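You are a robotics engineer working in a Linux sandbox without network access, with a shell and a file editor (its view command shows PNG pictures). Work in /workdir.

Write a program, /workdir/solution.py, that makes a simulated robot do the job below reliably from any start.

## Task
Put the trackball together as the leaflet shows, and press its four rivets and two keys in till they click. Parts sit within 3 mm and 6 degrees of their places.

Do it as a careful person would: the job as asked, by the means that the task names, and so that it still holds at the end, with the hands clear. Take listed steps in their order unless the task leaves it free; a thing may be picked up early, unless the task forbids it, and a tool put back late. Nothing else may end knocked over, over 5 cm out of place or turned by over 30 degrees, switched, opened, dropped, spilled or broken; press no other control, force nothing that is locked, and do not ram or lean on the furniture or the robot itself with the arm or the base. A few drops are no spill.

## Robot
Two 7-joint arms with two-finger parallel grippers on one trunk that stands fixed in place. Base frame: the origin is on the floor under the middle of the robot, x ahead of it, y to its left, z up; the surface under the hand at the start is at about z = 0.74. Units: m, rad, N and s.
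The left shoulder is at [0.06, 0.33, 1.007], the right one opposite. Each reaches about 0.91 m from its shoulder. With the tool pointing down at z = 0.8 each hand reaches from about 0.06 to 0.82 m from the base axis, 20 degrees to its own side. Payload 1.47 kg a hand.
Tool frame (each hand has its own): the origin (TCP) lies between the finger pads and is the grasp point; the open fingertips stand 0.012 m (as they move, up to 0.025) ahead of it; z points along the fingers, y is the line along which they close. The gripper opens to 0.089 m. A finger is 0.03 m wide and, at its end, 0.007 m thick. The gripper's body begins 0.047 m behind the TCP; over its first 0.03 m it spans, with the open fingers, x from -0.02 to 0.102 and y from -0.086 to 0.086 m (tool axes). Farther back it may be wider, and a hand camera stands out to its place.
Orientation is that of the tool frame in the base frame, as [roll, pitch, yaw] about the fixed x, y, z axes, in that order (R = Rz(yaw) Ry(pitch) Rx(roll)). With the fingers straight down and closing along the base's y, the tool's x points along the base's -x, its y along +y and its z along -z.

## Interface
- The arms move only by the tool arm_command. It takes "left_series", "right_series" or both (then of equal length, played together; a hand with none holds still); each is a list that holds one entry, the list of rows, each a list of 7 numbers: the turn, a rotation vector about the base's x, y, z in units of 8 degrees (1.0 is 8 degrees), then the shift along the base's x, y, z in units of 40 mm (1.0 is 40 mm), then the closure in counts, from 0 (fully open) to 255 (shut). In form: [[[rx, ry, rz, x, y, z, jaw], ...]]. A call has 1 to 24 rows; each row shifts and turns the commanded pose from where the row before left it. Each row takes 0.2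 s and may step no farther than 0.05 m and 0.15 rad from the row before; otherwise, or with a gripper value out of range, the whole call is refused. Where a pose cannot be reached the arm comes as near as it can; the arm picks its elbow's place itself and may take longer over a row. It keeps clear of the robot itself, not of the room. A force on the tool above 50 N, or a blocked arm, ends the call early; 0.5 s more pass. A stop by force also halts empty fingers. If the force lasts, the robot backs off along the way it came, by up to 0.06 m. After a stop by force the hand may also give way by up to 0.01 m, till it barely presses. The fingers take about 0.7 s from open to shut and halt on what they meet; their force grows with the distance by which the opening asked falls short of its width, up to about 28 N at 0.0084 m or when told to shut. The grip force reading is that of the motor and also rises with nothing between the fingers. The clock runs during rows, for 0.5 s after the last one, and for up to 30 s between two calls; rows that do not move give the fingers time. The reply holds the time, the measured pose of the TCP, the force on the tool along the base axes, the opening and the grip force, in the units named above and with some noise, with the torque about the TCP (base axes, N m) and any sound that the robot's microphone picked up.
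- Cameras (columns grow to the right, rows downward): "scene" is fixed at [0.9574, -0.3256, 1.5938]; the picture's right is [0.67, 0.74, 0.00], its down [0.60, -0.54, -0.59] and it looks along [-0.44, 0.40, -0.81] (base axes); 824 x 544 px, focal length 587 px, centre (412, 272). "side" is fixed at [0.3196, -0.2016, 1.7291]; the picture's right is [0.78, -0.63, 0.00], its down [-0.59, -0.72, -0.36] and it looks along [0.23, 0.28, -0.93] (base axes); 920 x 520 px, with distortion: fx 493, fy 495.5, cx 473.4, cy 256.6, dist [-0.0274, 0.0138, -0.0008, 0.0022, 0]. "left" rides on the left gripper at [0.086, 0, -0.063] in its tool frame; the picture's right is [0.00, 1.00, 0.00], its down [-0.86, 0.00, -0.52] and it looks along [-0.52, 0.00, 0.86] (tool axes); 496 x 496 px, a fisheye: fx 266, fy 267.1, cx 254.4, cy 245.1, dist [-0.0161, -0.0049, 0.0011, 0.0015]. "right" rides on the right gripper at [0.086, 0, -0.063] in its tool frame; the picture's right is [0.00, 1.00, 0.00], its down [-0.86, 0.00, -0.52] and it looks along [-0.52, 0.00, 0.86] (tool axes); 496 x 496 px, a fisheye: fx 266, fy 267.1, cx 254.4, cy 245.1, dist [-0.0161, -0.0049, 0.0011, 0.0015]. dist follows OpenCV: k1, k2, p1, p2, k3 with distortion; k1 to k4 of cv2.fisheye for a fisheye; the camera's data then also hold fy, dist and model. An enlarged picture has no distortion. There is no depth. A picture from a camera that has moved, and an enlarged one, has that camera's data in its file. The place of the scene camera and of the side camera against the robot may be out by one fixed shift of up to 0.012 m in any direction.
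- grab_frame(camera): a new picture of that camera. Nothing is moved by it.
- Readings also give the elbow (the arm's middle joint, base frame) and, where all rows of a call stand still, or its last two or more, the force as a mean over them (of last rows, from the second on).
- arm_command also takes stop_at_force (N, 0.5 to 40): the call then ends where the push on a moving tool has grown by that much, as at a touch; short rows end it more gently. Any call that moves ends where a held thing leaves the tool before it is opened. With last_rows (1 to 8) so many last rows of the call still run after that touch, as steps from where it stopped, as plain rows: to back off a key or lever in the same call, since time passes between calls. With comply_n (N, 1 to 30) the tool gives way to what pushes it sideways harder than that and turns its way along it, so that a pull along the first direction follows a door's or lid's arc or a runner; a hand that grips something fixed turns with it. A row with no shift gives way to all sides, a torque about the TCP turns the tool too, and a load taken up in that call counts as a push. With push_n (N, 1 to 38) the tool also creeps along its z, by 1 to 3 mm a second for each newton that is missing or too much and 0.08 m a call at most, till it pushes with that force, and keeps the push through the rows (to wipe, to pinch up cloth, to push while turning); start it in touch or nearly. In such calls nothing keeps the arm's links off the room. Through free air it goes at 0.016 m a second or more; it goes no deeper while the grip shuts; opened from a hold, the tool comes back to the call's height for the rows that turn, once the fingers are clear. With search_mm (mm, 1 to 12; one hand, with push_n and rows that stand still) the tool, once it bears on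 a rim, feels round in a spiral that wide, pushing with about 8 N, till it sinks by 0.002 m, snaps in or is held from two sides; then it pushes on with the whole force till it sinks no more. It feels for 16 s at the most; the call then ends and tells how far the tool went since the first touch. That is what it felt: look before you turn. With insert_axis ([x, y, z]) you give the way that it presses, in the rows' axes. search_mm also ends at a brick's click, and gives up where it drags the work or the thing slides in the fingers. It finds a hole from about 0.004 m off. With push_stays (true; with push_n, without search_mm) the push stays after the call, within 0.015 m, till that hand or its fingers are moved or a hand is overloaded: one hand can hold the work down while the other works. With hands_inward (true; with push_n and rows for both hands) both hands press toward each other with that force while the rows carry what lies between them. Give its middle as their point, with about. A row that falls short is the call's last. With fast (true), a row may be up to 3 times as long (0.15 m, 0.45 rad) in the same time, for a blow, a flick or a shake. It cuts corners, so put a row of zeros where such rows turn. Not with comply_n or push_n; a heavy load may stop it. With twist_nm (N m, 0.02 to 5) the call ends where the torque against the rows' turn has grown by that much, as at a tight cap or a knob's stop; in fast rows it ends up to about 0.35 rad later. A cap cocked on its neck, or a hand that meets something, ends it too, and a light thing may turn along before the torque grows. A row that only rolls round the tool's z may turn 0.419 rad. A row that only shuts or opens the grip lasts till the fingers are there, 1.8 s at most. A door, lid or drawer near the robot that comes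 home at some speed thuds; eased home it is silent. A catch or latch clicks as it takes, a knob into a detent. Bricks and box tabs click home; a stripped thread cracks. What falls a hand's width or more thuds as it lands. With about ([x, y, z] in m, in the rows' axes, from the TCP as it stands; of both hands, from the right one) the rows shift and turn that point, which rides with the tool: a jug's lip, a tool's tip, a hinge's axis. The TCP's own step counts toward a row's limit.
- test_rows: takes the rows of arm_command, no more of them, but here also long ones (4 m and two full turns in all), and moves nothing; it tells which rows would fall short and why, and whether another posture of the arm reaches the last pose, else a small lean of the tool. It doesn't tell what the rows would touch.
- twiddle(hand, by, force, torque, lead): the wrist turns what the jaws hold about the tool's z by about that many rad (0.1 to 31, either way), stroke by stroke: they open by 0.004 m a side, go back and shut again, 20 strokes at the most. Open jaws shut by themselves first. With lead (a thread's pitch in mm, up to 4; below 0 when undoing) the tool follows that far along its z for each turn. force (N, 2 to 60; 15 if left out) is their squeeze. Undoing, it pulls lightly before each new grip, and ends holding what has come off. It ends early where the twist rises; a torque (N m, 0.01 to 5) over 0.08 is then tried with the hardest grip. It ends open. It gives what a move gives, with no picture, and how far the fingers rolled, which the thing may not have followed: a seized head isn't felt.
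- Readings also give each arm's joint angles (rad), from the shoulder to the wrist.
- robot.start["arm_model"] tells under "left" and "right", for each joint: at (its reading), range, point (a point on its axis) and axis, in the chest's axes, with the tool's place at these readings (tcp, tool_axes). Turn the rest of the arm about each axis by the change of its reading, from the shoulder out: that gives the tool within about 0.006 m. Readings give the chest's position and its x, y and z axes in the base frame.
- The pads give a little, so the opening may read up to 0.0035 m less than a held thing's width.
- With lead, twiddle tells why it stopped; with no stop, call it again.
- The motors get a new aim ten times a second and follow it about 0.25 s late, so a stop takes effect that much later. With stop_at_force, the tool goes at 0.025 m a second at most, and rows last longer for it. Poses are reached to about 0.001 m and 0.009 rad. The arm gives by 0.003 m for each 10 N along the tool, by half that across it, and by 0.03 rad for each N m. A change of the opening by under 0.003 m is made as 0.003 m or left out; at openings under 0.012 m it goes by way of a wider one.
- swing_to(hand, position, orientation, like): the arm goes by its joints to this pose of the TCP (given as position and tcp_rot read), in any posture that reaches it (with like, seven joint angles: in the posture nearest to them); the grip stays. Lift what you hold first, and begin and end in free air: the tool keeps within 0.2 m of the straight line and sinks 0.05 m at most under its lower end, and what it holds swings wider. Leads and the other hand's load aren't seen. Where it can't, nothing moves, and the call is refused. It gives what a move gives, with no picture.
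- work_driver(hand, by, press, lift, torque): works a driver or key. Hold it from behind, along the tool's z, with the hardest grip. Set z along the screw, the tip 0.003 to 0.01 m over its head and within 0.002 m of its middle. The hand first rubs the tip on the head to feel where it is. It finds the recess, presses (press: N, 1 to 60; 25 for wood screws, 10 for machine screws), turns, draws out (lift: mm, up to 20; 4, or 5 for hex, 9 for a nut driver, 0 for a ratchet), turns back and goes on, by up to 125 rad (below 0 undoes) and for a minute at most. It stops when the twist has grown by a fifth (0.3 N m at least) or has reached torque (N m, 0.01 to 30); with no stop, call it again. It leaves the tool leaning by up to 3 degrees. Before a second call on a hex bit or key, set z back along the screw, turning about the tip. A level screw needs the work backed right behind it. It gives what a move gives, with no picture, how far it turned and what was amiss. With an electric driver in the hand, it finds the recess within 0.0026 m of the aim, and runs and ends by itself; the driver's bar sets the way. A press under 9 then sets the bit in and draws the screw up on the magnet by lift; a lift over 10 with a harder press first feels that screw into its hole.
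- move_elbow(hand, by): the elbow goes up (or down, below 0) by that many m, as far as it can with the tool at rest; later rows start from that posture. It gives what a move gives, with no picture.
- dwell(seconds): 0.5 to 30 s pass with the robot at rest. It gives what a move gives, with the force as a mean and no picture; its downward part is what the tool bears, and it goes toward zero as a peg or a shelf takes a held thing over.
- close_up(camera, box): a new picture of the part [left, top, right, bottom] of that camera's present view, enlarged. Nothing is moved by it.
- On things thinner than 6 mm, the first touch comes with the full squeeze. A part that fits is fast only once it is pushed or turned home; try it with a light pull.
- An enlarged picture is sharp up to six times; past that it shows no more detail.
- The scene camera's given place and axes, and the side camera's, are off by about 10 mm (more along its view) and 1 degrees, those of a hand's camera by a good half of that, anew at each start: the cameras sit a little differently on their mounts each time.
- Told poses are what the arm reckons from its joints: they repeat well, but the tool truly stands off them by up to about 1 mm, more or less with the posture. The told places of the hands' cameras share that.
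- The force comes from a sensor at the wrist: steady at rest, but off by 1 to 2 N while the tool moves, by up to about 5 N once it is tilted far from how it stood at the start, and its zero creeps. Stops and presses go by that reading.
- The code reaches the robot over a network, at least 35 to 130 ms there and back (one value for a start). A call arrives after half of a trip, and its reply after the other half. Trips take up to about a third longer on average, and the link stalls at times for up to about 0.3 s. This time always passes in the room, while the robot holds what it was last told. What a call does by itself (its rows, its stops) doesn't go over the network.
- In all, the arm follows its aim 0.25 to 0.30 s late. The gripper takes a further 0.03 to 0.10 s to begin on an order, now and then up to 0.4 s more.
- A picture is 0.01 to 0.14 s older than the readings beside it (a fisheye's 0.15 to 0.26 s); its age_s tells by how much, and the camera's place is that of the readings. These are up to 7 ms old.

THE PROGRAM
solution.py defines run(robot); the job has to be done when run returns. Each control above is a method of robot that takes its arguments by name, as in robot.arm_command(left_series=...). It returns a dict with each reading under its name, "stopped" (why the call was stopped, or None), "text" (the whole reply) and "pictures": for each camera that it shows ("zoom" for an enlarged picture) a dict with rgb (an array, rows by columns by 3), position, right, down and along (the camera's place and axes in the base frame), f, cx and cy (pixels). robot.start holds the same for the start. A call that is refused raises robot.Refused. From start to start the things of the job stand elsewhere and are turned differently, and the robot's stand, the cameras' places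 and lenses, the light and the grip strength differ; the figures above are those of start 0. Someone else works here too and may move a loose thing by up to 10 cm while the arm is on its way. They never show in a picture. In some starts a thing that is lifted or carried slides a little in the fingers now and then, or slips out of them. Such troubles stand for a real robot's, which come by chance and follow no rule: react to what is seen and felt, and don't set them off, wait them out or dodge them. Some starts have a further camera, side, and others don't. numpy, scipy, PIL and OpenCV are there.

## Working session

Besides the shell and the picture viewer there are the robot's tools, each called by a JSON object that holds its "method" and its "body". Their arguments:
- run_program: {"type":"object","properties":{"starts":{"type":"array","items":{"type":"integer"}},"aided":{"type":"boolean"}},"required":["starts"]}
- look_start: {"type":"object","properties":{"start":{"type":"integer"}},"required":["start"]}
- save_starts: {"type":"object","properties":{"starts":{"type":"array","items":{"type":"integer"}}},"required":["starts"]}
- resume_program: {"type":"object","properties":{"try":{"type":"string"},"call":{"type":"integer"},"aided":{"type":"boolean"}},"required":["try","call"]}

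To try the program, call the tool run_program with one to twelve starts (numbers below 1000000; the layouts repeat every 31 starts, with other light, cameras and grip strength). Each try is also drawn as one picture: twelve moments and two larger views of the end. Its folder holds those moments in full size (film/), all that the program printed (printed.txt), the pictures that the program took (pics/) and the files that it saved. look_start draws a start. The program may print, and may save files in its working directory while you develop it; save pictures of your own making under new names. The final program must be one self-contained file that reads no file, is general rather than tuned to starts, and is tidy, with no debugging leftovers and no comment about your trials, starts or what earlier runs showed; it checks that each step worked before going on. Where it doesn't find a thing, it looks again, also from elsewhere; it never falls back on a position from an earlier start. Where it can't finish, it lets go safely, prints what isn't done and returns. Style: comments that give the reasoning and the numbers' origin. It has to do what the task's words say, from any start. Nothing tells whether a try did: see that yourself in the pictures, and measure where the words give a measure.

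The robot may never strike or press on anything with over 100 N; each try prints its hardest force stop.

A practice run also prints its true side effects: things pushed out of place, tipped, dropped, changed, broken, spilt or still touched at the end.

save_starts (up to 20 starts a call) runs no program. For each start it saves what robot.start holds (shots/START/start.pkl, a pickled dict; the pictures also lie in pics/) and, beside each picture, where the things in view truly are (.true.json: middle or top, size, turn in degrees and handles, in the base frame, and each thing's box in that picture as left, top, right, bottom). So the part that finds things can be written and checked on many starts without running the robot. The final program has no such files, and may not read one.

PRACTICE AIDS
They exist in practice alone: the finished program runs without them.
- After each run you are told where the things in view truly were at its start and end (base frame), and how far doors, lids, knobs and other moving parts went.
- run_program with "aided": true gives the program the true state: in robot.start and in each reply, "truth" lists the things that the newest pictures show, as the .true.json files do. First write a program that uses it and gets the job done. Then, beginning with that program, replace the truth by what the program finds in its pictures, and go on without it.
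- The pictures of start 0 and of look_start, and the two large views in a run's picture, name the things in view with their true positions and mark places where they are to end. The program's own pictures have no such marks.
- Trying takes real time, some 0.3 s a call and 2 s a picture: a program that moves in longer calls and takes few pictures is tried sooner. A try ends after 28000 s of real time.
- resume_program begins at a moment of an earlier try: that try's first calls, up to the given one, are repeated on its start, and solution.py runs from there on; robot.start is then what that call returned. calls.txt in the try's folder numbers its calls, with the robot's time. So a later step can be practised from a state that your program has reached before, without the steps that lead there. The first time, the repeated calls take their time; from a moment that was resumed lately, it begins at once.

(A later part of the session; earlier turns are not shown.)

```bash
cd /workdir && ls && wc -l src/*.py
```

```text
__pycache__
bad.py
boot.pkl
build.py
cal0.py
cal14.npy
data.py
dev.py
dimfit.py
ed.py
fith.py
fith2.py
fitp.py
full.py
hfit.pkl
hfit2.pkl
kin0.py
lib.py
lib0.py
mk.py
mont.py
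pick.py
pics
r1.py
r2.py
r3.py
r4.py
r5.py
rec.py
runs
shots
show.sh
sim.py
sim2.py
solution.py
src
src_026
src_029
start0
summ.py
summ.txt
t1.py
t10.py
t11.py
t12.py
t13.py
t14.py
t15.py
t16.py
t17.py
t18.py
t19.py
t2.py
t20.py
t21.py
t22.py
t23.py
t24.py
t25.py
t26.py
t27.py
t28.py
t29.py
t3.py
t30.py
t31.py
t32.py
t33.py
t34.py
t35.py
t36.py
t37.py
t38.py
t39.py
t4.py
t40.py
t5.py
t6.py
t7.py
t8.py
t9.py
truth.py
v
   121 src/a_geom.py
   145 src/b_solid.py
   123 src/c_kit.py
    65 src/d_arm.py
   205 src/e_sight.py
   167 src/f_hand.py
   235 src/g_find.py
   350 src/h_plan.py
   166 src/k_cell.py
   191 src/m_work.py
   236 src/n_job.py
    20 src/p_run.py
  2024 total
```

```bash
cd /workdir && diff -ru src_029 src | head -400
```

```text
diff -ru src_029/b_solid.py src/b_solid.py
--- src_029/b_solid.py	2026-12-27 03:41:04.590672475 +0000
+++ src/b_solid.py	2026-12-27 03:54:52.958785330 +0000
@@ -1,10 +1,11 @@
 
 
 class Solid:
-    """Prisms that make up one thing, with sample points on its edges (every `step` mm) and faces."""
+    """Prisms that make up one thing, with sample points on its edges (every `step` mm) and faces.
+    Rounded edges are seen `inset` mm inside both their faces."""
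 
-    def __init__(self, prisms, step=2.0):
-        self.prisms, self.step = prisms, step
+    def __init__(self, prisms, step=2.0, inset=0.0):
+        self.prisms, self.step, self.inset = prisms, step, inset
         self.bodies = []
         for prism in prisms:
             if prism.hole:
@@ -48,6 +49,7 @@
                     R, zero = prism.T[:3, :3].T, np.zeros_like(p)
                     rows.append(np.c_[apply(prism.T, p), (zero + n1) @ R, (zero + n2) @ R, zero[:, 0] + k])
         self.edge = np.vstack(rows)
+        self.edge[:, :3] -= self.inset * (self.edge[:, 3:6] + self.edge[:, 6:9])
 
     def sample_faces(self):
         rows = []
diff -ru src_029/c_kit.py src/c_kit.py
--- src_029/c_kit.py	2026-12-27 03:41:04.591346335 +0000
+++ src/c_kit.py	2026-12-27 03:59:01.159667736 +0000
@@ -6,7 +6,7 @@
 # the switch sockets toward -x.
 # ----------------------------------------------------------------------------------------------
 
-COLOURS = [None, "black", "white", "steel", "orange", "green", "yellow", "blue", "grey", "red"]
+COLOURS = [None, "black", "white", "steel", "orange", "green", "yellow", "blue", "grey", "red", "gloss"]
 BOARD_RGB = np.array([181.0, 160.0, 128.0])       # the board's colour when white is white
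 TABLE_Z = -10.0                                   # the board is 10 mm thick
 WALL_Y = -625.0                                   # the table's right end stands against the room's wall
@@ -66,12 +66,12 @@
 ENCODER = Solid(roller() + [rod(1.5, (17, 22), "steel", "s", at=ALONG_X), rod(13, (22, 24), "black", at=ALONG_X)], 1.5)
 SENSOR = Solid([box(11, 5, (-16, -9), "black"), box(11, 0.8, (-9, 16), "green"),
                 box(7.2, (-4.8, -0.8), (4.5, 14.5), "white")]
-               + [box((2.4 * a, 4.9 * a), (0.8, 9), (-2, 6), "black") for a in (-1, 1)], 1.5)
-SWITCH = Solid([box(10, 6, (-10, 6), "orange"), rod(2.6, (6, 10), "white")], 1.5)
+               + [box((2.4 * a, 4.9 * a), (0.8, 9), (-2, 6), "black") for a in (-1, 1)], 1.5, 0.2)
+SWITCH = Solid([box(10, 6, (-10, 6), "orange"), rod(2.6, (6, 10), "white")], 1.5, 0.2)
 KEY = Solid([box(14.5, 10.5, (-10, 3), "white"), box(18, 14, (3, 5), "white"),
-             box(14, 10, (6.8, 10), "white", r=1.5)], 2.0)
+             box(14, 10, (6.8, 10), "white", r=1.5)], 2.0, 0.35)
 # The top of a rivet's head is bevelled, and so glossy that it may look grey.
-RIVET = Solid([rod(7, (3.8, 10.7), "black"), rod(6.2, (10.7, 11.4), "grey", "t"), rod(2.95, (-8.5, 3.8), "black", "s"),
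+RIVET = Solid([rod(7, (3.8, 10.7), "black"), rod(6.2, (10.7, 11.4), "gloss", "t"), rod(2.95, (-8.5, 3.8), "black", "s"),
                rod(1.5, (-11.5, -8.5), "black", "b")], 1.0)
 COVER = Solid([box(73, 75, (0, COVER_HEIGHT), "blue", r=12), rod(27.5, (0, COVER_HEIGHT), hole=True, at=BALL_XY),
                box(70, 72, (3 - COVER_HEIGHT, 0), edges="", r=9, hole=True, at=turn(X, 180))]
diff -ru src_029/e_sight.py src/e_sight.py
--- src_029/e_sight.py	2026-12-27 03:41:04.590948305 +0000
+++ src/e_sight.py	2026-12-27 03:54:52.960961360 +0000
@@ -156,6 +156,7 @@
             "orange": ramp(red, 0.18, 0.35) * ramp(yellow, 0.2, 0.4), "red": ramp(red, 0.15, 0.35),
             "green": ramp(red, -0.05, -0.25) * ramp(yellow, 0.0, 0.2), "blue": ramp(yellow, -0.1, -0.3),
             "yellow": ramp(yellow, 0.5, 1.0) * ramp(red, 0.4, 0.25)}
+    maps["gloss"] = np.maximum(maps["black"], maps["grey"])
     return [maps[colour] for colour in COLOURS]
 
 
diff -ru src_029/f_hand.py src/f_hand.py
--- src_029/f_hand.py	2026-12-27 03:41:04.591086705 +0000
+++ src/f_hand.py	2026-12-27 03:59:01.163102336 +0000
@@ -42,6 +42,7 @@
         self.gain = np.ones(3, np.float32)
         self.closure = 0
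         self.load, self.grip, self.width = None, None, 0    # the part held, the tool in its frame, its width
+        self.neighbour = None                     # balls round the other arm when that is parked
         self.sounds = []                          # what was heard during this hand's calls
         self.lens = robot.start["pictures"][side]
         self.told_camera = inv(self.tool) @ camera_pose(self.lens)
diff -ru src_029/g_find.py src/g_find.py
--- src_029/g_find.py	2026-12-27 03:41:04.592013415 +0000
+++ src/g_find.py	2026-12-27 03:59:01.167476876 +0000
@@ -163,13 +163,17 @@
 
 def find(kind, count, views, others, centre, half):
     """Up to `count` parts of the kind within `half` of the centre, beside the known other things.
-    It looks on the open ground first, then also on the fixtures and the cover and in the housing."""
+    It looks on the open ground first, then on the fixtures, in the housing and on the cover."""
     found, tried = [], []
-    for bare in ([BOARD], [BOARD, FIXTURES, HOUSING, COVER]):
-        hidden = solids(thing for thing in others if thing.solid not in bare)
-        places = list(likely_places(kind, views, hidden, centre, half))
-        if kind.solid is COVER and COVER in bare:
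-            places.insert(0, np.zeros(3))
+    areas = [([BOARD], centre, half), ([BOARD, FIXTURES], centre, half)]
+    areas += [([thing.solid], apply(thing.T, height * Z), (90, 90)) for thing in others
+              for solid, height in ((HOUSING, FLOOR_Z + 12), (COVER, COVER_HEIGHT + 7)) if thing.solid is solid]
+    for bare, middle, reach in areas:
+        hidden = solids(thing for thing in others
+                        if thing.solid not in bare and apply(thing.T, thing.solid.hull)[:, 2].max() > middle[2] - 6)
+        places = list(likely_places(kind, views, hidden, middle, reach))
+        if kind.solid is COVER and HOUSING in bare:
+            places.insert(0, middle)
         for place in [p for p in places if all(norm(p - other) > 4 for other in tried)][:count + 9]:
             sure = [thing for thing in found if thing.quality > SURE]
             if len(sure) >= count:
diff -ru src_029/h_plan.py src/h_plan.py
--- src_029/h_plan.py	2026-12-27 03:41:04.591882915 +0000
+++ src/h_plan.py	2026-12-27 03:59:01.166899766 +0000
@@ -18,7 +18,7 @@
 BODY = np.array([(4, y, z, 29) for y in (-30, 0, 30) for z in (-70, -100)]
                 + [(0, y, -140, 43) for y in (-16, 16)] + [(0, 0, z, 52) for z in (-185, -235)]
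                 + [(-40, 0, z, 23) for z in (-85, -105)] + [(92, 0, -74, 30), (60, 0, -105, 26)], np.float32)
-FOREARM_R, BERTH = 60.0, 20.0                     # a swinging arm keeps this berth from everything
+ARM_R, BERTH = 60.0, 20.0                         # a swinging arm keeps this berth from everything
 PLAY = 4.5                                        # by how much the open jaws are wider than the part
 BACK_OFF = 60.0                                   # from here the camera sees the part past the fingertips
 LEAST_CLEARANCE = 0.25                            # a last resort: the hand is placed to about 0.5 mm
@@ -49,16 +49,27 @@
     return result
 
 
-def arm_room(hand, postures, things, gap):
-    """For each of the postures, the room (mm) round the forearm and that round the hand with what it holds."""
-    tools, joints, _ = hand.arm.forward(postures)
-    elbow, wrist = np.split(apply(hand.base, joints[:, [3, 5]]), 2, 1)
-    forearm = elbow + np.linspace(0, 1, 6)[:, None] * (wrist - elbow)
+def arm_balls(hand, postures, gap):
+    """For each of the postures, balls (x, y, z, r) in the base frame: six each along the arm's column, upper
+    arm, elbow (whose motor stands out sideways) and forearm, then those round the hand and what it holds."""
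+    tools, joints, axes = hand.arm.forward(postures)
+    shoulder, elbow, wrist, bulge = joints[:, [1]], joints[:, [3]], joints[:, [5]], ARM_R * axes[:, [3]]
+    links = ((shoulder - 270 * Z, shoulder), (shoulder, elbow), (elbow - bulge, elbow + bulge), (elbow, wrist))
     balls = np.vstack([body_balls(np.array([gap]))[0], [(0, 0, 10, 25 + gap / 2)]])
     if hand.load:
         balls = np.vstack([balls, np.pad(apply(inv(hand.grip), hand.load.solid.hull), ((0, 0), (0, 1)))])
-    return (distance_to(things, forearm, 100).min(1) - FOREARM_R,
-            (distance_to(things, apply(hand.base @ tools, balls[:, :3]), 100) - balls[:, 3]).min(1))
+    places = np.hstack([a + np.linspace(0, 1, 6)[:, None] * (b - a) for a, b in links] + [apply(tools, balls[:, :3])])
+    return np.dstack([places, np.tile(np.r_[np.full(24, ARM_R), balls[:, 3]], (len(postures), 1))])
+
+
+def arm_room(hand, postures, things, gap):
+    """For each of the postures, the room (mm) round the arm from its elbow on and beside the other,
+    parked arm; and the room round the hand with what it holds."""
+    balls = arm_balls(hand, postures, gap)[:, 12:]
+    places, radii = balls[..., :3], balls[..., 3]
+    room = distance_to(things, apply(hand.base, places), 100) - radii
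+    beside = (norm(places[:, :, None] - hand.neighbour[:, :3], axis=3) - hand.neighbour[:, 3]).min(2) - radii
+    return np.minimum(room[:, :12].min(1), beside.min(1)), room[:, 12:].min(1)
 
 
 class Room:
@@ -167,7 +178,9 @@
         entries = both_ways(pinch(solid, shift((end - 17.1) / 2) @ across_x, end + 17.1, disc[norm(disc, axis=1) < 7.5], pitches=[180]))
         entries += pinch(solid, np.eye(4), 16, np.vstack([patch((-17, -12), (0, 0)), patch((12, 17), (0, 0))]), 4, range(120, 241, 15))
         if name == "encoder":
+            # In a tight place there may be room only round its wheel: across that, or on the faces of its rim.
             entries += pinch(solid, np.eye(4), 26, patch((22, 24), (0, 0)), 6, range(105, 256, 15))
+            entries += both_ways(pinch(solid, shift(23) @ across_x, 2, patch((-4, 4), (8.5, 12.5)), 7, [180]))
     elif name == "sensor":
         entries = both_ways(pinch(solid, across_x, 22, np.vstack([patch((0, 0), (-9, 16)), patch((-5, 5), (-16, -9))]))
                             + pinch(solid, shift(y=-2), 5.6, patch((-7, 7), (4.5, 14.5)), 1)
@@ -179,7 +192,9 @@
         entries = pinch(solid, np.eye(4), 28, patch((-18, 18), (3, 5))) + pinch(solid, across_x, 36, patch((-14, 14), (3, 5)))
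     elif name == "rivet":
         # It is put in by its head; by its stem or its ends it can be got out of a tight place.
-        entries = (pinch(solid, np.eye(4), 14, patch((0, 0), (3.5, 11)), pitches=range(0, 360, 10))
+        # Where its head hides its stem from the camera, a swivel in the fingers cannot be seen.
+        head = pinch(solid, np.eye(4), 14, patch((0, 0), (3.5, 11)), pitches=range(0, 360, 10))
+        entries = ([(T, width, cost + 5 * (angle(apply(T, CAMERA), Z) < 30)) for T, width, cost in head]
                    + pinch(solid, np.eye(4), 5.9, patch((0, 0), (-8, 3)), 3, range(-90, 91, 15))
                    + both_ways(pinch(solid, turn(X, 90), 23, patch((0, 0), (0, 0)), 3, [270])))
     elif name == "ball":
@@ -245,9 +260,9 @@
     path = inv(hand.base) @ np.array([tool, tool @ shift(z=-back), raised(tool @ shift(z=-back))])
     for posture in hand.postures(tool)[:2]:
         q, reached = hand.arm.solve(path, np.tile(posture, (3, 1)), 25)
-        forearm, body = arm_room(hand, q, things, 60.0)
+        arm, body = arm_room(hand, q, things, 60.0)
         off_stops = np.minimum(q - hand.arm.limits[:, 0], hand.arm.limits[:, 1] - q).min()
-        if reached.all() and off_stops > 0.12 and np.ptp(q, axis=0).max() < 0.9 and min(*forearm, body[2]) > BERTH:
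+        if reached.all() and off_stops > 0.12 and np.ptp(q, axis=0).max() < 0.9 and min(*arm, body[2]) > BERTH:
             return q[2]
     return None
 
diff -ru src_029/k_cell.py src/k_cell.py
--- src_029/k_cell.py	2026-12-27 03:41:04.591219485 +0000
+++ src/k_cell.py	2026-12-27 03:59:22.591314159 +0000
@@ -5,12 +5,15 @@
 # ----------------------------------------------------------------------------------------------
 
 TABLE_MIDDLE, TABLE_HALF = np.array([-15.0, 0, 5]), (260, 500)      # where loose parts may lie
+PARKED = np.array([-0.25, -0.8, 0, 2.46, 0, 1.49, -2.36])           # drawn in at its own side, the camera inward
 
 
 class Cell:
     def __init__(self, robot):
         readings = dict(robot.start)
         self.hands = [Hand(robot, side, readings) for side in ("left", "right")]
+        for hand, other in zip(self.hands, self.hands[::-1]):
+            hand.neighbour = arm_balls(other, PARKED[None], OPENINGS[-1])[0]
         self.things, self.parked = [], []
         self.searches = 0                         # each new search looks from somewhat elsewhere
 
@@ -42,13 +45,12 @@
         if not self.clear_way(hand, hand.joints, posture):
             # The way leads over postures with the arm drawn in, turned no farther out than straight ahead.
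             for end in (hand.joints, posture):
-                hand.swing(np.r_[hand.sign * min(hand.sign * end[0], 0), -0.1, 0, 2.0, 0, 1.2, end[6]])
+                hand.swing(np.r_[max(end[0], 0), -0.1, 0, 2.0, 0, 1.2, end[6]])
         hand.swing(posture, T)
 
     def park(self, hand):
         if hand not in self.parked:
-            T = hand.base @ shift(300, 400 * hand.sign, 1050) @ turn(Z, 180 + 60 * hand.sign) @ turn(X, 180)
-            self.travel(hand, T, hand.postures(T)[0])
+            self.travel(hand, None, PARKED)
             self.parked.append(hand)
 
     def view_from(self, hand, eye, aim, heading, points, tile):
@@ -65,7 +67,10 @@
 
     def find_housing(self):
         """Sets up the kit's frame. Until then that is the base's, in which the board's top is at 750."""
-        hand = self.hands[0]
+        hand, right = self.hands
+        # The right elbow may lean toward the wall, and would swing farther out if it were not set upright first.
+        seed = np.r_[right.joints[:6], 0][None]
+        right.swing(np.r_[right.arm.solve(right.arm.forward(seed)[0], seed)[0][0, :6], right.joints[6]])
         turns = np.array([shift(z=750) @ turn(Z, a) for a in range(0, 360, 4)])
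         for x, y in ((640, 0), (640, 200), (640, -200), (480, 0)):
             view = self.view_from(hand, np.array([x - 170, y / 2 + 80, 1140]), (x, y, 750), 215, square((x, y, 750), 200), 0.95)
```

```bash
cd /workdir && cat t8.py && cat lib.py && cat mk.py build.py && python3 mk.py full.py && (timeout 500 python3 sim2.py 0 14 18 > v/sim_a.txt 2>&1 &) ; (timeout 500 python3 t8.py 3 14 > v/t8_a.txt 2>&1 &); cat src/k_cell.py src/m_work.py
```

```text
import build,sys,truth; exec(build.source()); exec(open('dev.py').read()); exec(open('data.py').read())
N={'encoder':'encoder','idler':'idler','sensor':'sensor','switch':'switch','key':'key','rivet':'rivet','yellow ball':'ball','cover':'cover'}
for s in map(int,sys.argv[1:]):
    D,V=load(s); H=np.r_[truth.housing_of(s),750]; t0=time.process_time()
    for v in V: balance(v)
    W=[Thing(BOARD,np.eye(4)),Thing(HOUSING,np.eye(4)),Thing(FIXTURES,np.eye(4)),]+find_tray(V)+find_leaflet(V)
    tr=[(N[k],np.array(t['centre'])*1000-H) for t in truth.things(s) for k in N if k in t['name']]; line=''
    for kind in KINDS.values():
        t1=time.process_time(); F=find(kind,kind.count,V,W,TABLE_MIDDLE,TABLE_HALF); line+=f' {kind.name}({time.process_time()-t1:.0f}s)'
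        for th in F:
            q=th.quality; W.append(th); e=min([norm(th.middle-c) for k,c in tr if k==kind.name]+[99]); line+=f' {q:.2f}'+(f'!!{e:.0f}@{th.middle.round()}' if e>2.5 else '')
        if len(F)<kind.count: line+=' MISSING'
    print(s,line,flush=True)
    pickle.dump([(t.kind.name,t.T) for t in W if t.kind],open(f'v/foundnew{s}.pkl','wb'))
import build,pickle,sys,time
exec(build.source()+open('/workdir/dev.py').read())
class FakeRobot:
    class Refused(Exception): pass
    def __init__(s,n): s.start=pickle.load(open(f'/workdir/shots/{n}/start.pkl','rb'))
def job_at(S,n=1):
    c=Job(FakeRobot(n)); load_state(c,S); c.hands[0].readings.update({k:v for k,v in S['readings'].items() if v is not None}); return c
exec(open('/workdir/data.py').read())
def job_of(s,views=False):
    D=pickle.load(open(RUNS[s],'rb'))
    class Rb: start=D['start']; Refused=FakeRobot.Refused
    c=Job(Rb())
    for h,(b,m) in zip(c.hands,D['cal']): h.base,h.mount=b,m
    c.things=[Thing(x,np.eye(4)) for x in (HOUSING,BOARD,FIXTURES)]+[Thing(x,T) for x,T in zip((TRAY,LEAFLET),pickle.load(open(f'/workdir/v/furn{s}.pkl','rb')))]
    c.things+=[Thing(KINDS[k].solid,KINDS[k].squared(T),KINDS[k],.7) for k,T in pickle.load(open(f'/workdir/v/found{s}.pkl','rb'))]
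    if views:
        c.views=[unpack(d) for d in D['views']]
        for v in c.views: balance(v)
    return c
# python3 mk.py extra.py  -> solution.py = sources + dev helpers + extra
import sys,build
open('/workdir/solution.py','w').write(build.source()+'\n'+open('/workdir/dev.py').read()+'\n'+open(sys.argv[1]).read())
import glob,sys
def source(skip=()): return ''.join(open(f).read() for f in sorted(glob.glob('/workdir/src/*.py')) if not any(k in f for k in skip))
if __name__=='__main__': open('/workdir/solution.py','w').write(source())


# ----------------------------------------------------------------------------------------------
# The cell: both hands, what is known to lie where, and the ways to get about and look.
# ----------------------------------------------------------------------------------------------

TABLE_MIDDLE, TABLE_HALF = np.array([-15.0, 0, 5]), (260, 500)      # where loose parts may lie
PARKED = np.array([-0.25, -0.8, 0, 2.46, 0, 1.49, -2.36])           # drawn in at its own side, the camera inward


class Cell:
    def __init__(self, robot):
        readings = dict(robot.start)
        self.hands = [Hand(robot, side, readings) for side in ("left", "right")]
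        for hand, other in zip(self.hands, self.hands[::-1]):
            hand.neighbour = arm_balls(other, PARKED[None], OPENINGS[-1])[0]
        self.things, self.parked = [], []
        self.searches = 0                         # each new search looks from somewhat elsewhere

    def parts(self, name):
        return [thing for thing in self.things if thing.kind is KINDS[name]]

    def loose(self):
        return [thing for thing in self.things if thing.kind and thing.seat is None]

    def others(self, part):
        return [thing for thing in self.things if thing is not part]

    def clear_way(self, hand, start, end):
        """Whether the arm keeps its berth as the joints go from start to end. Its ends are taken as they are."""
        room = np.min(arm_room(hand, np.linspace(start, end, 25), self.others(hand.load), hand.gap), 0)
        return room.min() >= min(BERTH, room[0], room[-1])

    def fly(self, hand, T, posture):
        """Straight up to cruising height, then by the joints to T, with the other hand out of the way."""
        for other in self.hands:
            if other is not hand:
                self.park(other)
        self.parked = [other for other in self.hands if other is not hand]
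        self.travel(hand, T, posture)

    def travel(self, hand, T, posture):
        if self.things and raised(hand.tool)[2, 3] > hand.tool[2, 3] + 5:
            hand.move(raised(hand.tool))
        if not self.clear_way(hand, hand.joints, posture):
            # The way leads over postures with the arm drawn in, turned no farther out than straight ahead.
            for end in (hand.joints, posture):
                hand.swing(np.r_[max(end[0], 0), -0.1, 0, 2.0, 0, 1.2, end[6]])
        hand.swing(posture, T)

    def park(self, hand):
        if hand not in self.parked:
            self.travel(hand, None, PARKED)
            self.parked.append(hand)

    def view_from(self, hand, eye, aim, heading, points, tile):
        """A view of the points with the camera at the eye, or as near to it as the arm reaches."""
        toward = unit(apply(hand.base, hand.arm.shoulder * (1, 0.6, 1)) - eye) * (1, 1, 0)
        for back, aside in itertools.product(range(0, 400, 25), (0, 25)):
            T = viewpoint(eye + back * toward, aim, heading + aside)
            postures = hand.postures(T)[:1] if hand.spare_reach(T) > 15 else []
            if len(postures) and np.min(arm_room(hand, postures, self.things, hand.gap)) > BERTH:
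                self.fly(hand, T, postures[0])
                hand.settle(0.8)
                return hand.look(points, tile)
        raise Trouble(f"the {hand.side} camera cannot be brought to look there")

    def find_housing(self):
        """Sets up the kit's frame. Until then that is the base's, in which the board's top is at 750."""
        hand, right = self.hands
        # The right elbow may lean toward the wall, and would swing farther out if it were not set upright first.
        seed = np.r_[right.joints[:6], 0][None]
        right.swing(np.r_[right.arm.solve(right.arm.forward(seed)[0], seed)[0][0, :6], right.joints[6]])
        turns = np.array([shift(z=750) @ turn(Z, a) for a in range(0, 360, 4)])
        for x, y in ((640, 0), (640, 200), (640, -200), (480, 0)):
            view = self.view_from(hand, np.array([x - 170, y / 2 + 80, 1140]), (x, y, 750), 215, square((x, y, 750), 200), 0.95)
            T = search(HOUSING, turns, [view], np.array([x, y, 768.0]), 170, 1.5, tinted=False)[0][0]
            T = fit(HOUSING, T, [view], (6, 4, 3, 2, 1.5))
            if support(HOUSING, T, view, 1.0)[0] > 0.55:
                for hand in self.hands:
                    hand.base = inv(shift(z=T[2, 3]) @ level(T))
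                self.things = [Thing(solid, np.eye(4)) for solid in (HOUSING, BOARD, FIXTURES)]
                return
        raise Trouble("the housing was not found")

    def variation(self):
        """By how many mm a panorama's viewpoints, or degrees those round a place, are moved aside this time."""
        return (0, 45, -45, 22, -22)[self.searches % 5]

    def panorama(self, hand):
        """Views of the hand's half of the table, the housing included, from four sides."""
        side, views = np.array([1, hand.sign, 1]), []
        area = side * [(x, y, 0) for x in (-235, 225) for y in (-90, 440)]
        for eye, aim, heading in (((-240, 170, 360), (-60, 170, 0), 155), ((-70, 380, 350), (-20, 150, 0), 80),
                                  ((60, 190, 390), (-20, 160, 0), 5), ((-60, -30, 350), (-20, 110, 0), -40)):
            eye = side * eye + self.variation() * unit(np.cross(side * aim - side * eye, Z))
            views.append(self.view_from(hand, eye, side * aim, hand.sign * heading, area, 0.75))
        return views

    def calibrate(self, hand, views):
        """Finds how the hand's camera truly sits and where this arm has the housing, from the housing's
        look in the views, and corrects the views."""
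        seen = []
        for view in views:
            turns = np.array([turn(Z, a) for a in (-2, 0, 2)])
            T = search(HOUSING, turns, [view], 18 * Z, 30, 1.0, tinted=False)[0][0]
            T = fit(HOUSING, T, [view], (5, 4, 3, 2, 1.5, 1, 0.7, 0.7))
            if support(HOUSING, T, view, 0.5)[0] > 0.5:
                seen.append((view.told, inv(view.T) @ T))
        if len(seen) < 3:
            raise Trouble(f"the {hand.side} camera could not be calibrated")

        def misfit(x):
            # A view places the housing to 0.3 mm and 0.002 rad; the board is level; the mount is off by some 6 mm.
            base, mount = nudge(hand.base, x[:6]), nudge(np.eye(4), x[6:])
            gaps = [gap_between(np.eye(4), base @ told @ mount @ housing) for told, housing in seen]
            return np.r_[np.ravel(gaps / np.repeat([0.3, 0.002], 3)), x[3:5] / 0.002, x[6:] / np.repeat([6, 0.012], 3)]

        x = least_squares(misfit, np.zeros(12), x_scale="jac").x
        before, hand.base, hand.mount = hand.base, nudge(hand.base, x[:6]), nudge(np.eye(4), x[6:])
        for view in views:
            view.T = hand.base @ view.told @ hand.mount
            view.screens = [(solid, hand.base @ inv(before) @ T) for solid, T in view.screens]

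    def survey(self):
        """Calibrates both hands and finds everything on the table."""
        if not self.things:
            self.find_housing()
        views = []
        for hand in self.hands:
            own = self.panorama(hand)
            self.calibrate(hand, own)
            hand.gain = np.median([balance(view) for view in own], 0)
            views += own
        self.things += find_tray(views) + find_leaflet(views)
        self.take_stock(views, TABLE_MIDDLE, TABLE_HALF)

    def take_stock(self, views, centre, half):
        """Forgets the loose parts within `half` of the centre that the views do not clearly show where
        they were, and looks there for all that are missing."""
        for part in self.loose():
            screens = screens_of(self.others(part))
            showing = [view for view in views if view.shows(square(part.middle, 8), screens).all()]
            if showing and (np.abs(part.middle - centre)[:2] < half).all():
                if match(part.solid, part.T, showing, screens) < max(0.8 * part.quality, SURE):
                    self.things.remove(part)
        for kind in KINDS.values():
            if len(self.parts(kind.name)) < kind.count:
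                self.things += find(kind, kind.count - len(self.parts(kind.name)), views, self.things, centre, half)

    def views_round(self, hand, place, half, headings):
        """Views of all within `half` mm of the place, from about 25 degrees off the vertical."""
        return [self.view_from(hand, place + half * turn(Z, heading)[:3, :3] @ (1, 0, 2.2), place, heading, square(place, half), 2)
                for heading in hand.sign * np.array(headings)]

    def look_round(self, place):
        """Takes stock within 130 mm of the place, which is farther than anyone else moves a part, and of
        the whole table if a part is still missing or doubtful."""
        place = np.clip(place, TABLE_MIDDLE - (*TABLE_HALF, 0), TABLE_MIDDLE + (*TABLE_HALF, 0))
        hand = min(self.hands, key=lambda hand: norm(apply(hand.base, hand.arm.shoulder) - place))
        self.take_stock(self.views_round(hand, place, 130, self.variation() + np.array([120, 35, -50, -140])), place, (130, 130))
        for part in self.loose():
            part.inspected |= np.abs(part.middle - place)[:2].max() < 130
        if sum(thing.seat is not None or thing.quality > SURE for thing in self.things if thing.kind) < len(STEPS):
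            self.take_stock([view for hand in self.hands for view in self.panorama(hand)], TABLE_MIDDLE, TABLE_HALF)
        self.searches += 1


# ----------------------------------------------------------------------------------------------
# The work: taking a part, laying it down another way, putting it in and pressing it home.
# ----------------------------------------------------------------------------------------------

HOVER = 38.0                                      # over its seat, every part clears all that is in the housing
GUARD_N, TOUCH_N = 6.0, 4.0                       # well above the 1 to 2 N by which a moving tool's reading errs
WEDGE_N = 12.0                                    # enough for a rivet's cone to bend the arm a millimetre aside
FINE = (2.5, 2, 1.5, 1, 0.7, 0.5)                 # how far (mm) a close fit looks for edges, round by round
PUSH_FITS = ("rivet", "key")
# How far over its seat a part meets the rim, and how far aside it may be and still pass it (mm).
MOUTHS = {"encoder": (4.1, 0.6), "idler": (4.1, 0.6), "sensor": (5.4, 0.5), "switch": (6.0, 0.5),
          "ball": (5.0, 2.0), "cover": (30.0, 1.5), "rivet": (15.0, 1.1), "key": (13.0, 0.6)}
DABS = 30


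def next_spot(sight, play, misses, rise):
    """Where to dab next, sideways from where the seat was seen, after the dabs that met its rim at `misses`.
    One camera places a seat to 0.45 mm across its line of sight and 0.8 mm along it, now and then far
    worse. A rim that is met higher than expected, by `rise`, was nearer along that line."""
    spots, along = 0.2 * np.array(list(itertools.product(range(-15, 16), repeat=2))), unit(sight[:2])
    off = (spots - 0.5 * rise * sight[:2] / min(sight[2], -0.5)) @ np.c_[along / 0.8, along[::-1] * (-1, 1) / 0.45]

    def passes(places):
        return np.exp(-(norm(np.array(places)[:, None] - spots, axis=2) / play) ** 4)

    chance = (1 + (off ** 2).sum(1) / 6) ** -4 * (1 - 0.9 * passes(misses)).prod(0)
    return spots[(passes(spots) @ chance).argmax()]


class Assembly(Cell):
    def lower(self, hand, T):
        """Down to T: quickly while the fingertips are over the tallest thing, the ball, then feeling its way."""
        over = raised(T, 115 if hand.load else 80)
        if T[2, 3] < over[2, 3] < hand.tool[2, 3] and hand.move(over)["stopped"]:
            raise Trouble("the hand was stopped on its way down")
        if hand.move(T, speed=25, stop_at_force=GUARD_N)["stopped"] and norm(hand.tool[:3, 3] - T[:3, 3]) > 2:
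            raise Trouble("the hand met something on its way down")

    def take(self, part, hold):
        """Looks at the part from close by, and picks it up if it still lies there."""
        hand, back = hold.hand, hold.tool @ shift(z=-BACK_OFF)
        self.fly(hand, raised(back), hold.posture)
        hand.set_opening(hold.width + PLAY)
        self.lower(hand, back)
        hand.settle()
        view, screens = hand.look(apply(part.T, part.solid.hull), 1.0), screens_of(self.others(part))
        # One view cannot tell how far off the part is, so it is kept at its height.
        T = fit(part.solid, part.T, [view], FINE[:5], screens, (part.T, firmness((0.6, 0.6, 0.12), 1.5)))
        off = norm(apply(T, part.solid.hull) - apply(part.T, part.solid.hull), axis=1).max()
        if off > 3.5 or match(part.solid, T, [view], screens) < (max(0.7 * part.quality, PLAUSIBLE) if part.inspected else GOOD):
            self.things.remove(part)
            raise Trouble(f"the {part.kind.name} is not where it was")
        aim = T @ inv(part.T) @ hold.tool
        self.lower(hand, aim)
        hand.set_opening(0)
        hand.load, hand.grip, hand.width = part, hold.grip @ inv(aim) @ hand.tool, hold.width
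        self.check_load(hand)
        hand.move(shift(z=20) @ hand.tool, speed=50)
        hand.move(raised(hand.tool))
        self.check_load(hand)

    def check_load(self, hand, roughly=False):
        """The opening may read 3.5 mm under the width of what is held."""
        if hand.gap < 1.2 or not (roughly or hand.width - 4 < hand.gap < hand.width + 3):
            raise Trouble(f"the {hand.load.kind.name} is not rightly in the fingers")

    def measure_grip(self, hand, view):
        """Finds the part between the pads. These square it up, but it may have slid or swivelled on them."""
        solid, tool, expected = hand.load.solid, hand.tool, hand.held
        axes, pivot = np.kron(np.eye(2), tool[:3, :3]), tool @ shift(z=tip_of(hand.gap) - 4)
        aside = unit(np.cross(tool[:3, 1], expected[:3, 3] - view.eye))
        results, shown = [], len(view.visible_outline(solid, expected, ())[0])
        for slide, swivel in itertools.product((0, -3, 3, -6, 6, -9, 9), (0, -6, 6, -13, 13)):
            T = pose(slide * aside) @ pivot @ turn(Y, swivel) @ inv(pivot) @ expected
            T = fit(solid, T, [view], FINE, (), (T, axes @ firmness(0.25 + abs(slide) / 3, (0.5, 2, 0.5)) @ axes.T))
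            # Mostly it has not moved at all; and a pose that hides much of it is cheaply matched.
            moved = gap_between(expected, T)
            doubt = 0.012 * norm(moved[:3]) + 0.006 * np.degrees(norm(moved[3:]))
            results.append((match(solid, T, [view], ()) * min(len(view.visible_outline(solid, T, ())[0]) / (0.85 * shown + 1), 1), doubt, T))
        quality, _, T = max(results, key=lambda result: result[0] - result[1])
        if quality < PLAUSIBLE:
            raise Trouble(f"the {hand.load.kind.name} cannot be made out in the fingers")
        hand.grip = inv(T) @ tool

    def bearer(self):
        """What the next parts go into: the housing, or its cover once that is on."""
        return next((cover for cover in self.parts("cover") if cover.seat is not None), self.things[0])

    def register(self, view, screens=()):
        """The shift that brings the bearer to where this view shows it. It cancels what the arm and its
        camera are off by in this posture."""
        base = self.bearer()
        screens = solids(thing for thing in self.others(base) if thing.kind and thing is not self.load()) + list(screens)
        prior = (base.T, firmness((1.5, 1.5, 0.25), (0.05, 0.05, 0.5)))
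        return fit(base.solid, base.T, [view], (3.5,) + FINE, screens, prior) @ inv(base.T)

    def load(self):
        return self.hands[0].load or self.hands[1].load

    def let_go(self, hand, away):
        """Opens the jaws just enough, and draws back by the step `away`."""
        hand.set_opening(max(hand.width, hand.gap) + PLAY)
        hand.load = None
        hand.move(pose(away) @ hand.tool, speed=40)

    def lay_down(self, hold):
        """Lets the part go once it, or a finger, touches down."""
        hand, part = hold.hand, hold.hand.load
        self.fly(hand, raised(hold.tool), hold.posture)
        self.check_load(hand, roughly=True)
        self.lower(hand, shift(z=20) @ hold.tool)
        hand.move(shift(z=-0.7) @ hold.tool, speed=15, stop_at_force=TOUCH_N)
        self.check_load(hand, roughly=True)
        self.let_go(hand, -30 * hand.tool[:3, 2])
        part.T = hold.pose

    def put_in(self, hold, seat):
        """Sets the held part into its seat. It is let go only once it is down; else it is lifted and aimed anew."""
        hand, part, over_seat = hold.hand, hold.hand.load, False
        for _ in range(3):
            if not over_seat:
                self.fly(hand, raised(hold.tool), hold.posture)
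            drop = hold.pose[2, 3] - seat[2, 3]
            self.lower(hand, shift(z=HOVER - drop) @ hold.tool)
            self.check_load(hand)
            hand.settle()
            around = apply(hand.held, part.solid.hull)[:, None] + 8 * spread(12)
            view = hand.look(np.vstack([*around, square(seat[:3, 3], 30)]), 1.0)
            self.measure_grip(hand, view)
            tool = hold.pose @ hand.grip
            over_seat = hold.room.clearance(tool[None], np.array([hand.width + PLAY]))[0] > 0 and hand.spare_reach(tool) > 3
            home = self.register(view, [(part.solid, hand.held)]) @ shift(z=-drop) @ tool
            if over_seat and self.feel_in(hand, home, drop, unit(seat[:3, 3] - view.eye)):
                self.let_go(hand, 20 * Z)
                part.T = seat
                return
            if not over_seat:
                grips = Grips([(hand.grip, hand.width, 0)])
                holds = choose(grips, seat_site([hand], hold.room, grips, part.kind, seat))
                if not holds:
                    break
                hold = holds[0]
        raise Trouble(f"the {part.kind.name} would not go in as it was held")

    def feel_in(self, hand, home, drop, sight):
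        """Dabs the part down till it passes its seat's rim, lowers the tool to `drop` over its pose `home`,
        and tells whether that worked. A seat's play is no more than the arm's scatter of half a millimetre.
        The part is lifted between dabs, because sliding it on the rim would drag the light board along."""
        def offset():
            return hand.tool[:3, 3] - home[:3, 3]

        mouth, play = MOUTHS[hand.load.kind.name]
        rims, misses, scatter, aim, rise = [mouth], [], [np.zeros(2)], np.zeros(2), 0.0
        hand.move(shift(z=mouth + 3) @ home, speed=25, stop_at_force=GUARD_N)
        while len(misses) < DABS and offset()[2] < mouth + 6:
            top, rim, floor = mouth + max(rise, 0) + 3, mouth + rise, drop + rise - 0.7
            hand.move(*(shift(*place) @ home for place in ((*offset()[:2], top), (*aim, top), (*aim, rim - 2.5))),
                      speed=12, stop_at_force=TOUCH_N)
            deep = (mouth + drop) / 2 + rise
            for force, least in ((TOUCH_N, floor), (WEDGE_N, deep)):
                if least < offset()[2] < rim - 1.4:
                    hand.move(shift(z=floor - offset()[2]) @ hand.tool, speed=12, stop_at_force=force)
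            self.check_load(hand)
            if offset()[2] < deep:
                return True
            rims, misses, scatter = rims + [offset()[2]], misses + [offset()[:2]], scatter + [offset()[:2] - aim]
            rise = np.clip(np.median(rims) - mouth, -3, 3)
            aim = next_spot(sight, play, misses, rise) - np.mean(scatter, 0)
        hand.move(shift(z=HOVER - offset()[2]) @ hand.tool, speed=40)
        return False

    def press(self, part, force):
        """Presses a rivet or key straight down with the shut fingertips, and returns what was heard."""
        top = pose(apply(part.T, part.solid.hull[:, 2].max() * Z))
        # A leaning tool presses with the edge of its tips.
        grips = Grips([(turn(Y, 180 + pitch) @ shift(15 * np.sign(pitch), 0, -tip_of(0.0)), 0.0, abs(pitch) / 10)
                       for pitch in range(-50, 51, 10)])
        holds = choose(grips, Site(self.hands, Room(self.others(part), top[:3, 3]), grips, top @ np.array(SPINS), False))
        if not holds:
            raise Trouble(f"the {part.kind.name} cannot be reached to press it")
        hand, tool = holds[0].hand, holds[0].tool
        self.fly(hand, raised(tool), holds[0].posture)
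        hand.set_opening(0)
        self.lower(hand, shift(z=6) @ tool)
        hand.sounds.clear()
        # A stretched arm gives by up to 0.7 mm for each newton; the stroke is long enough to end by its force.
        hand.move(shift(z=-3 - 0.7 * force) @ tool, speed=8, stop_at_force=force)
        hand.move(shift(z=25) @ hand.tool, speed=40)
        return list(hand.sounds)
```

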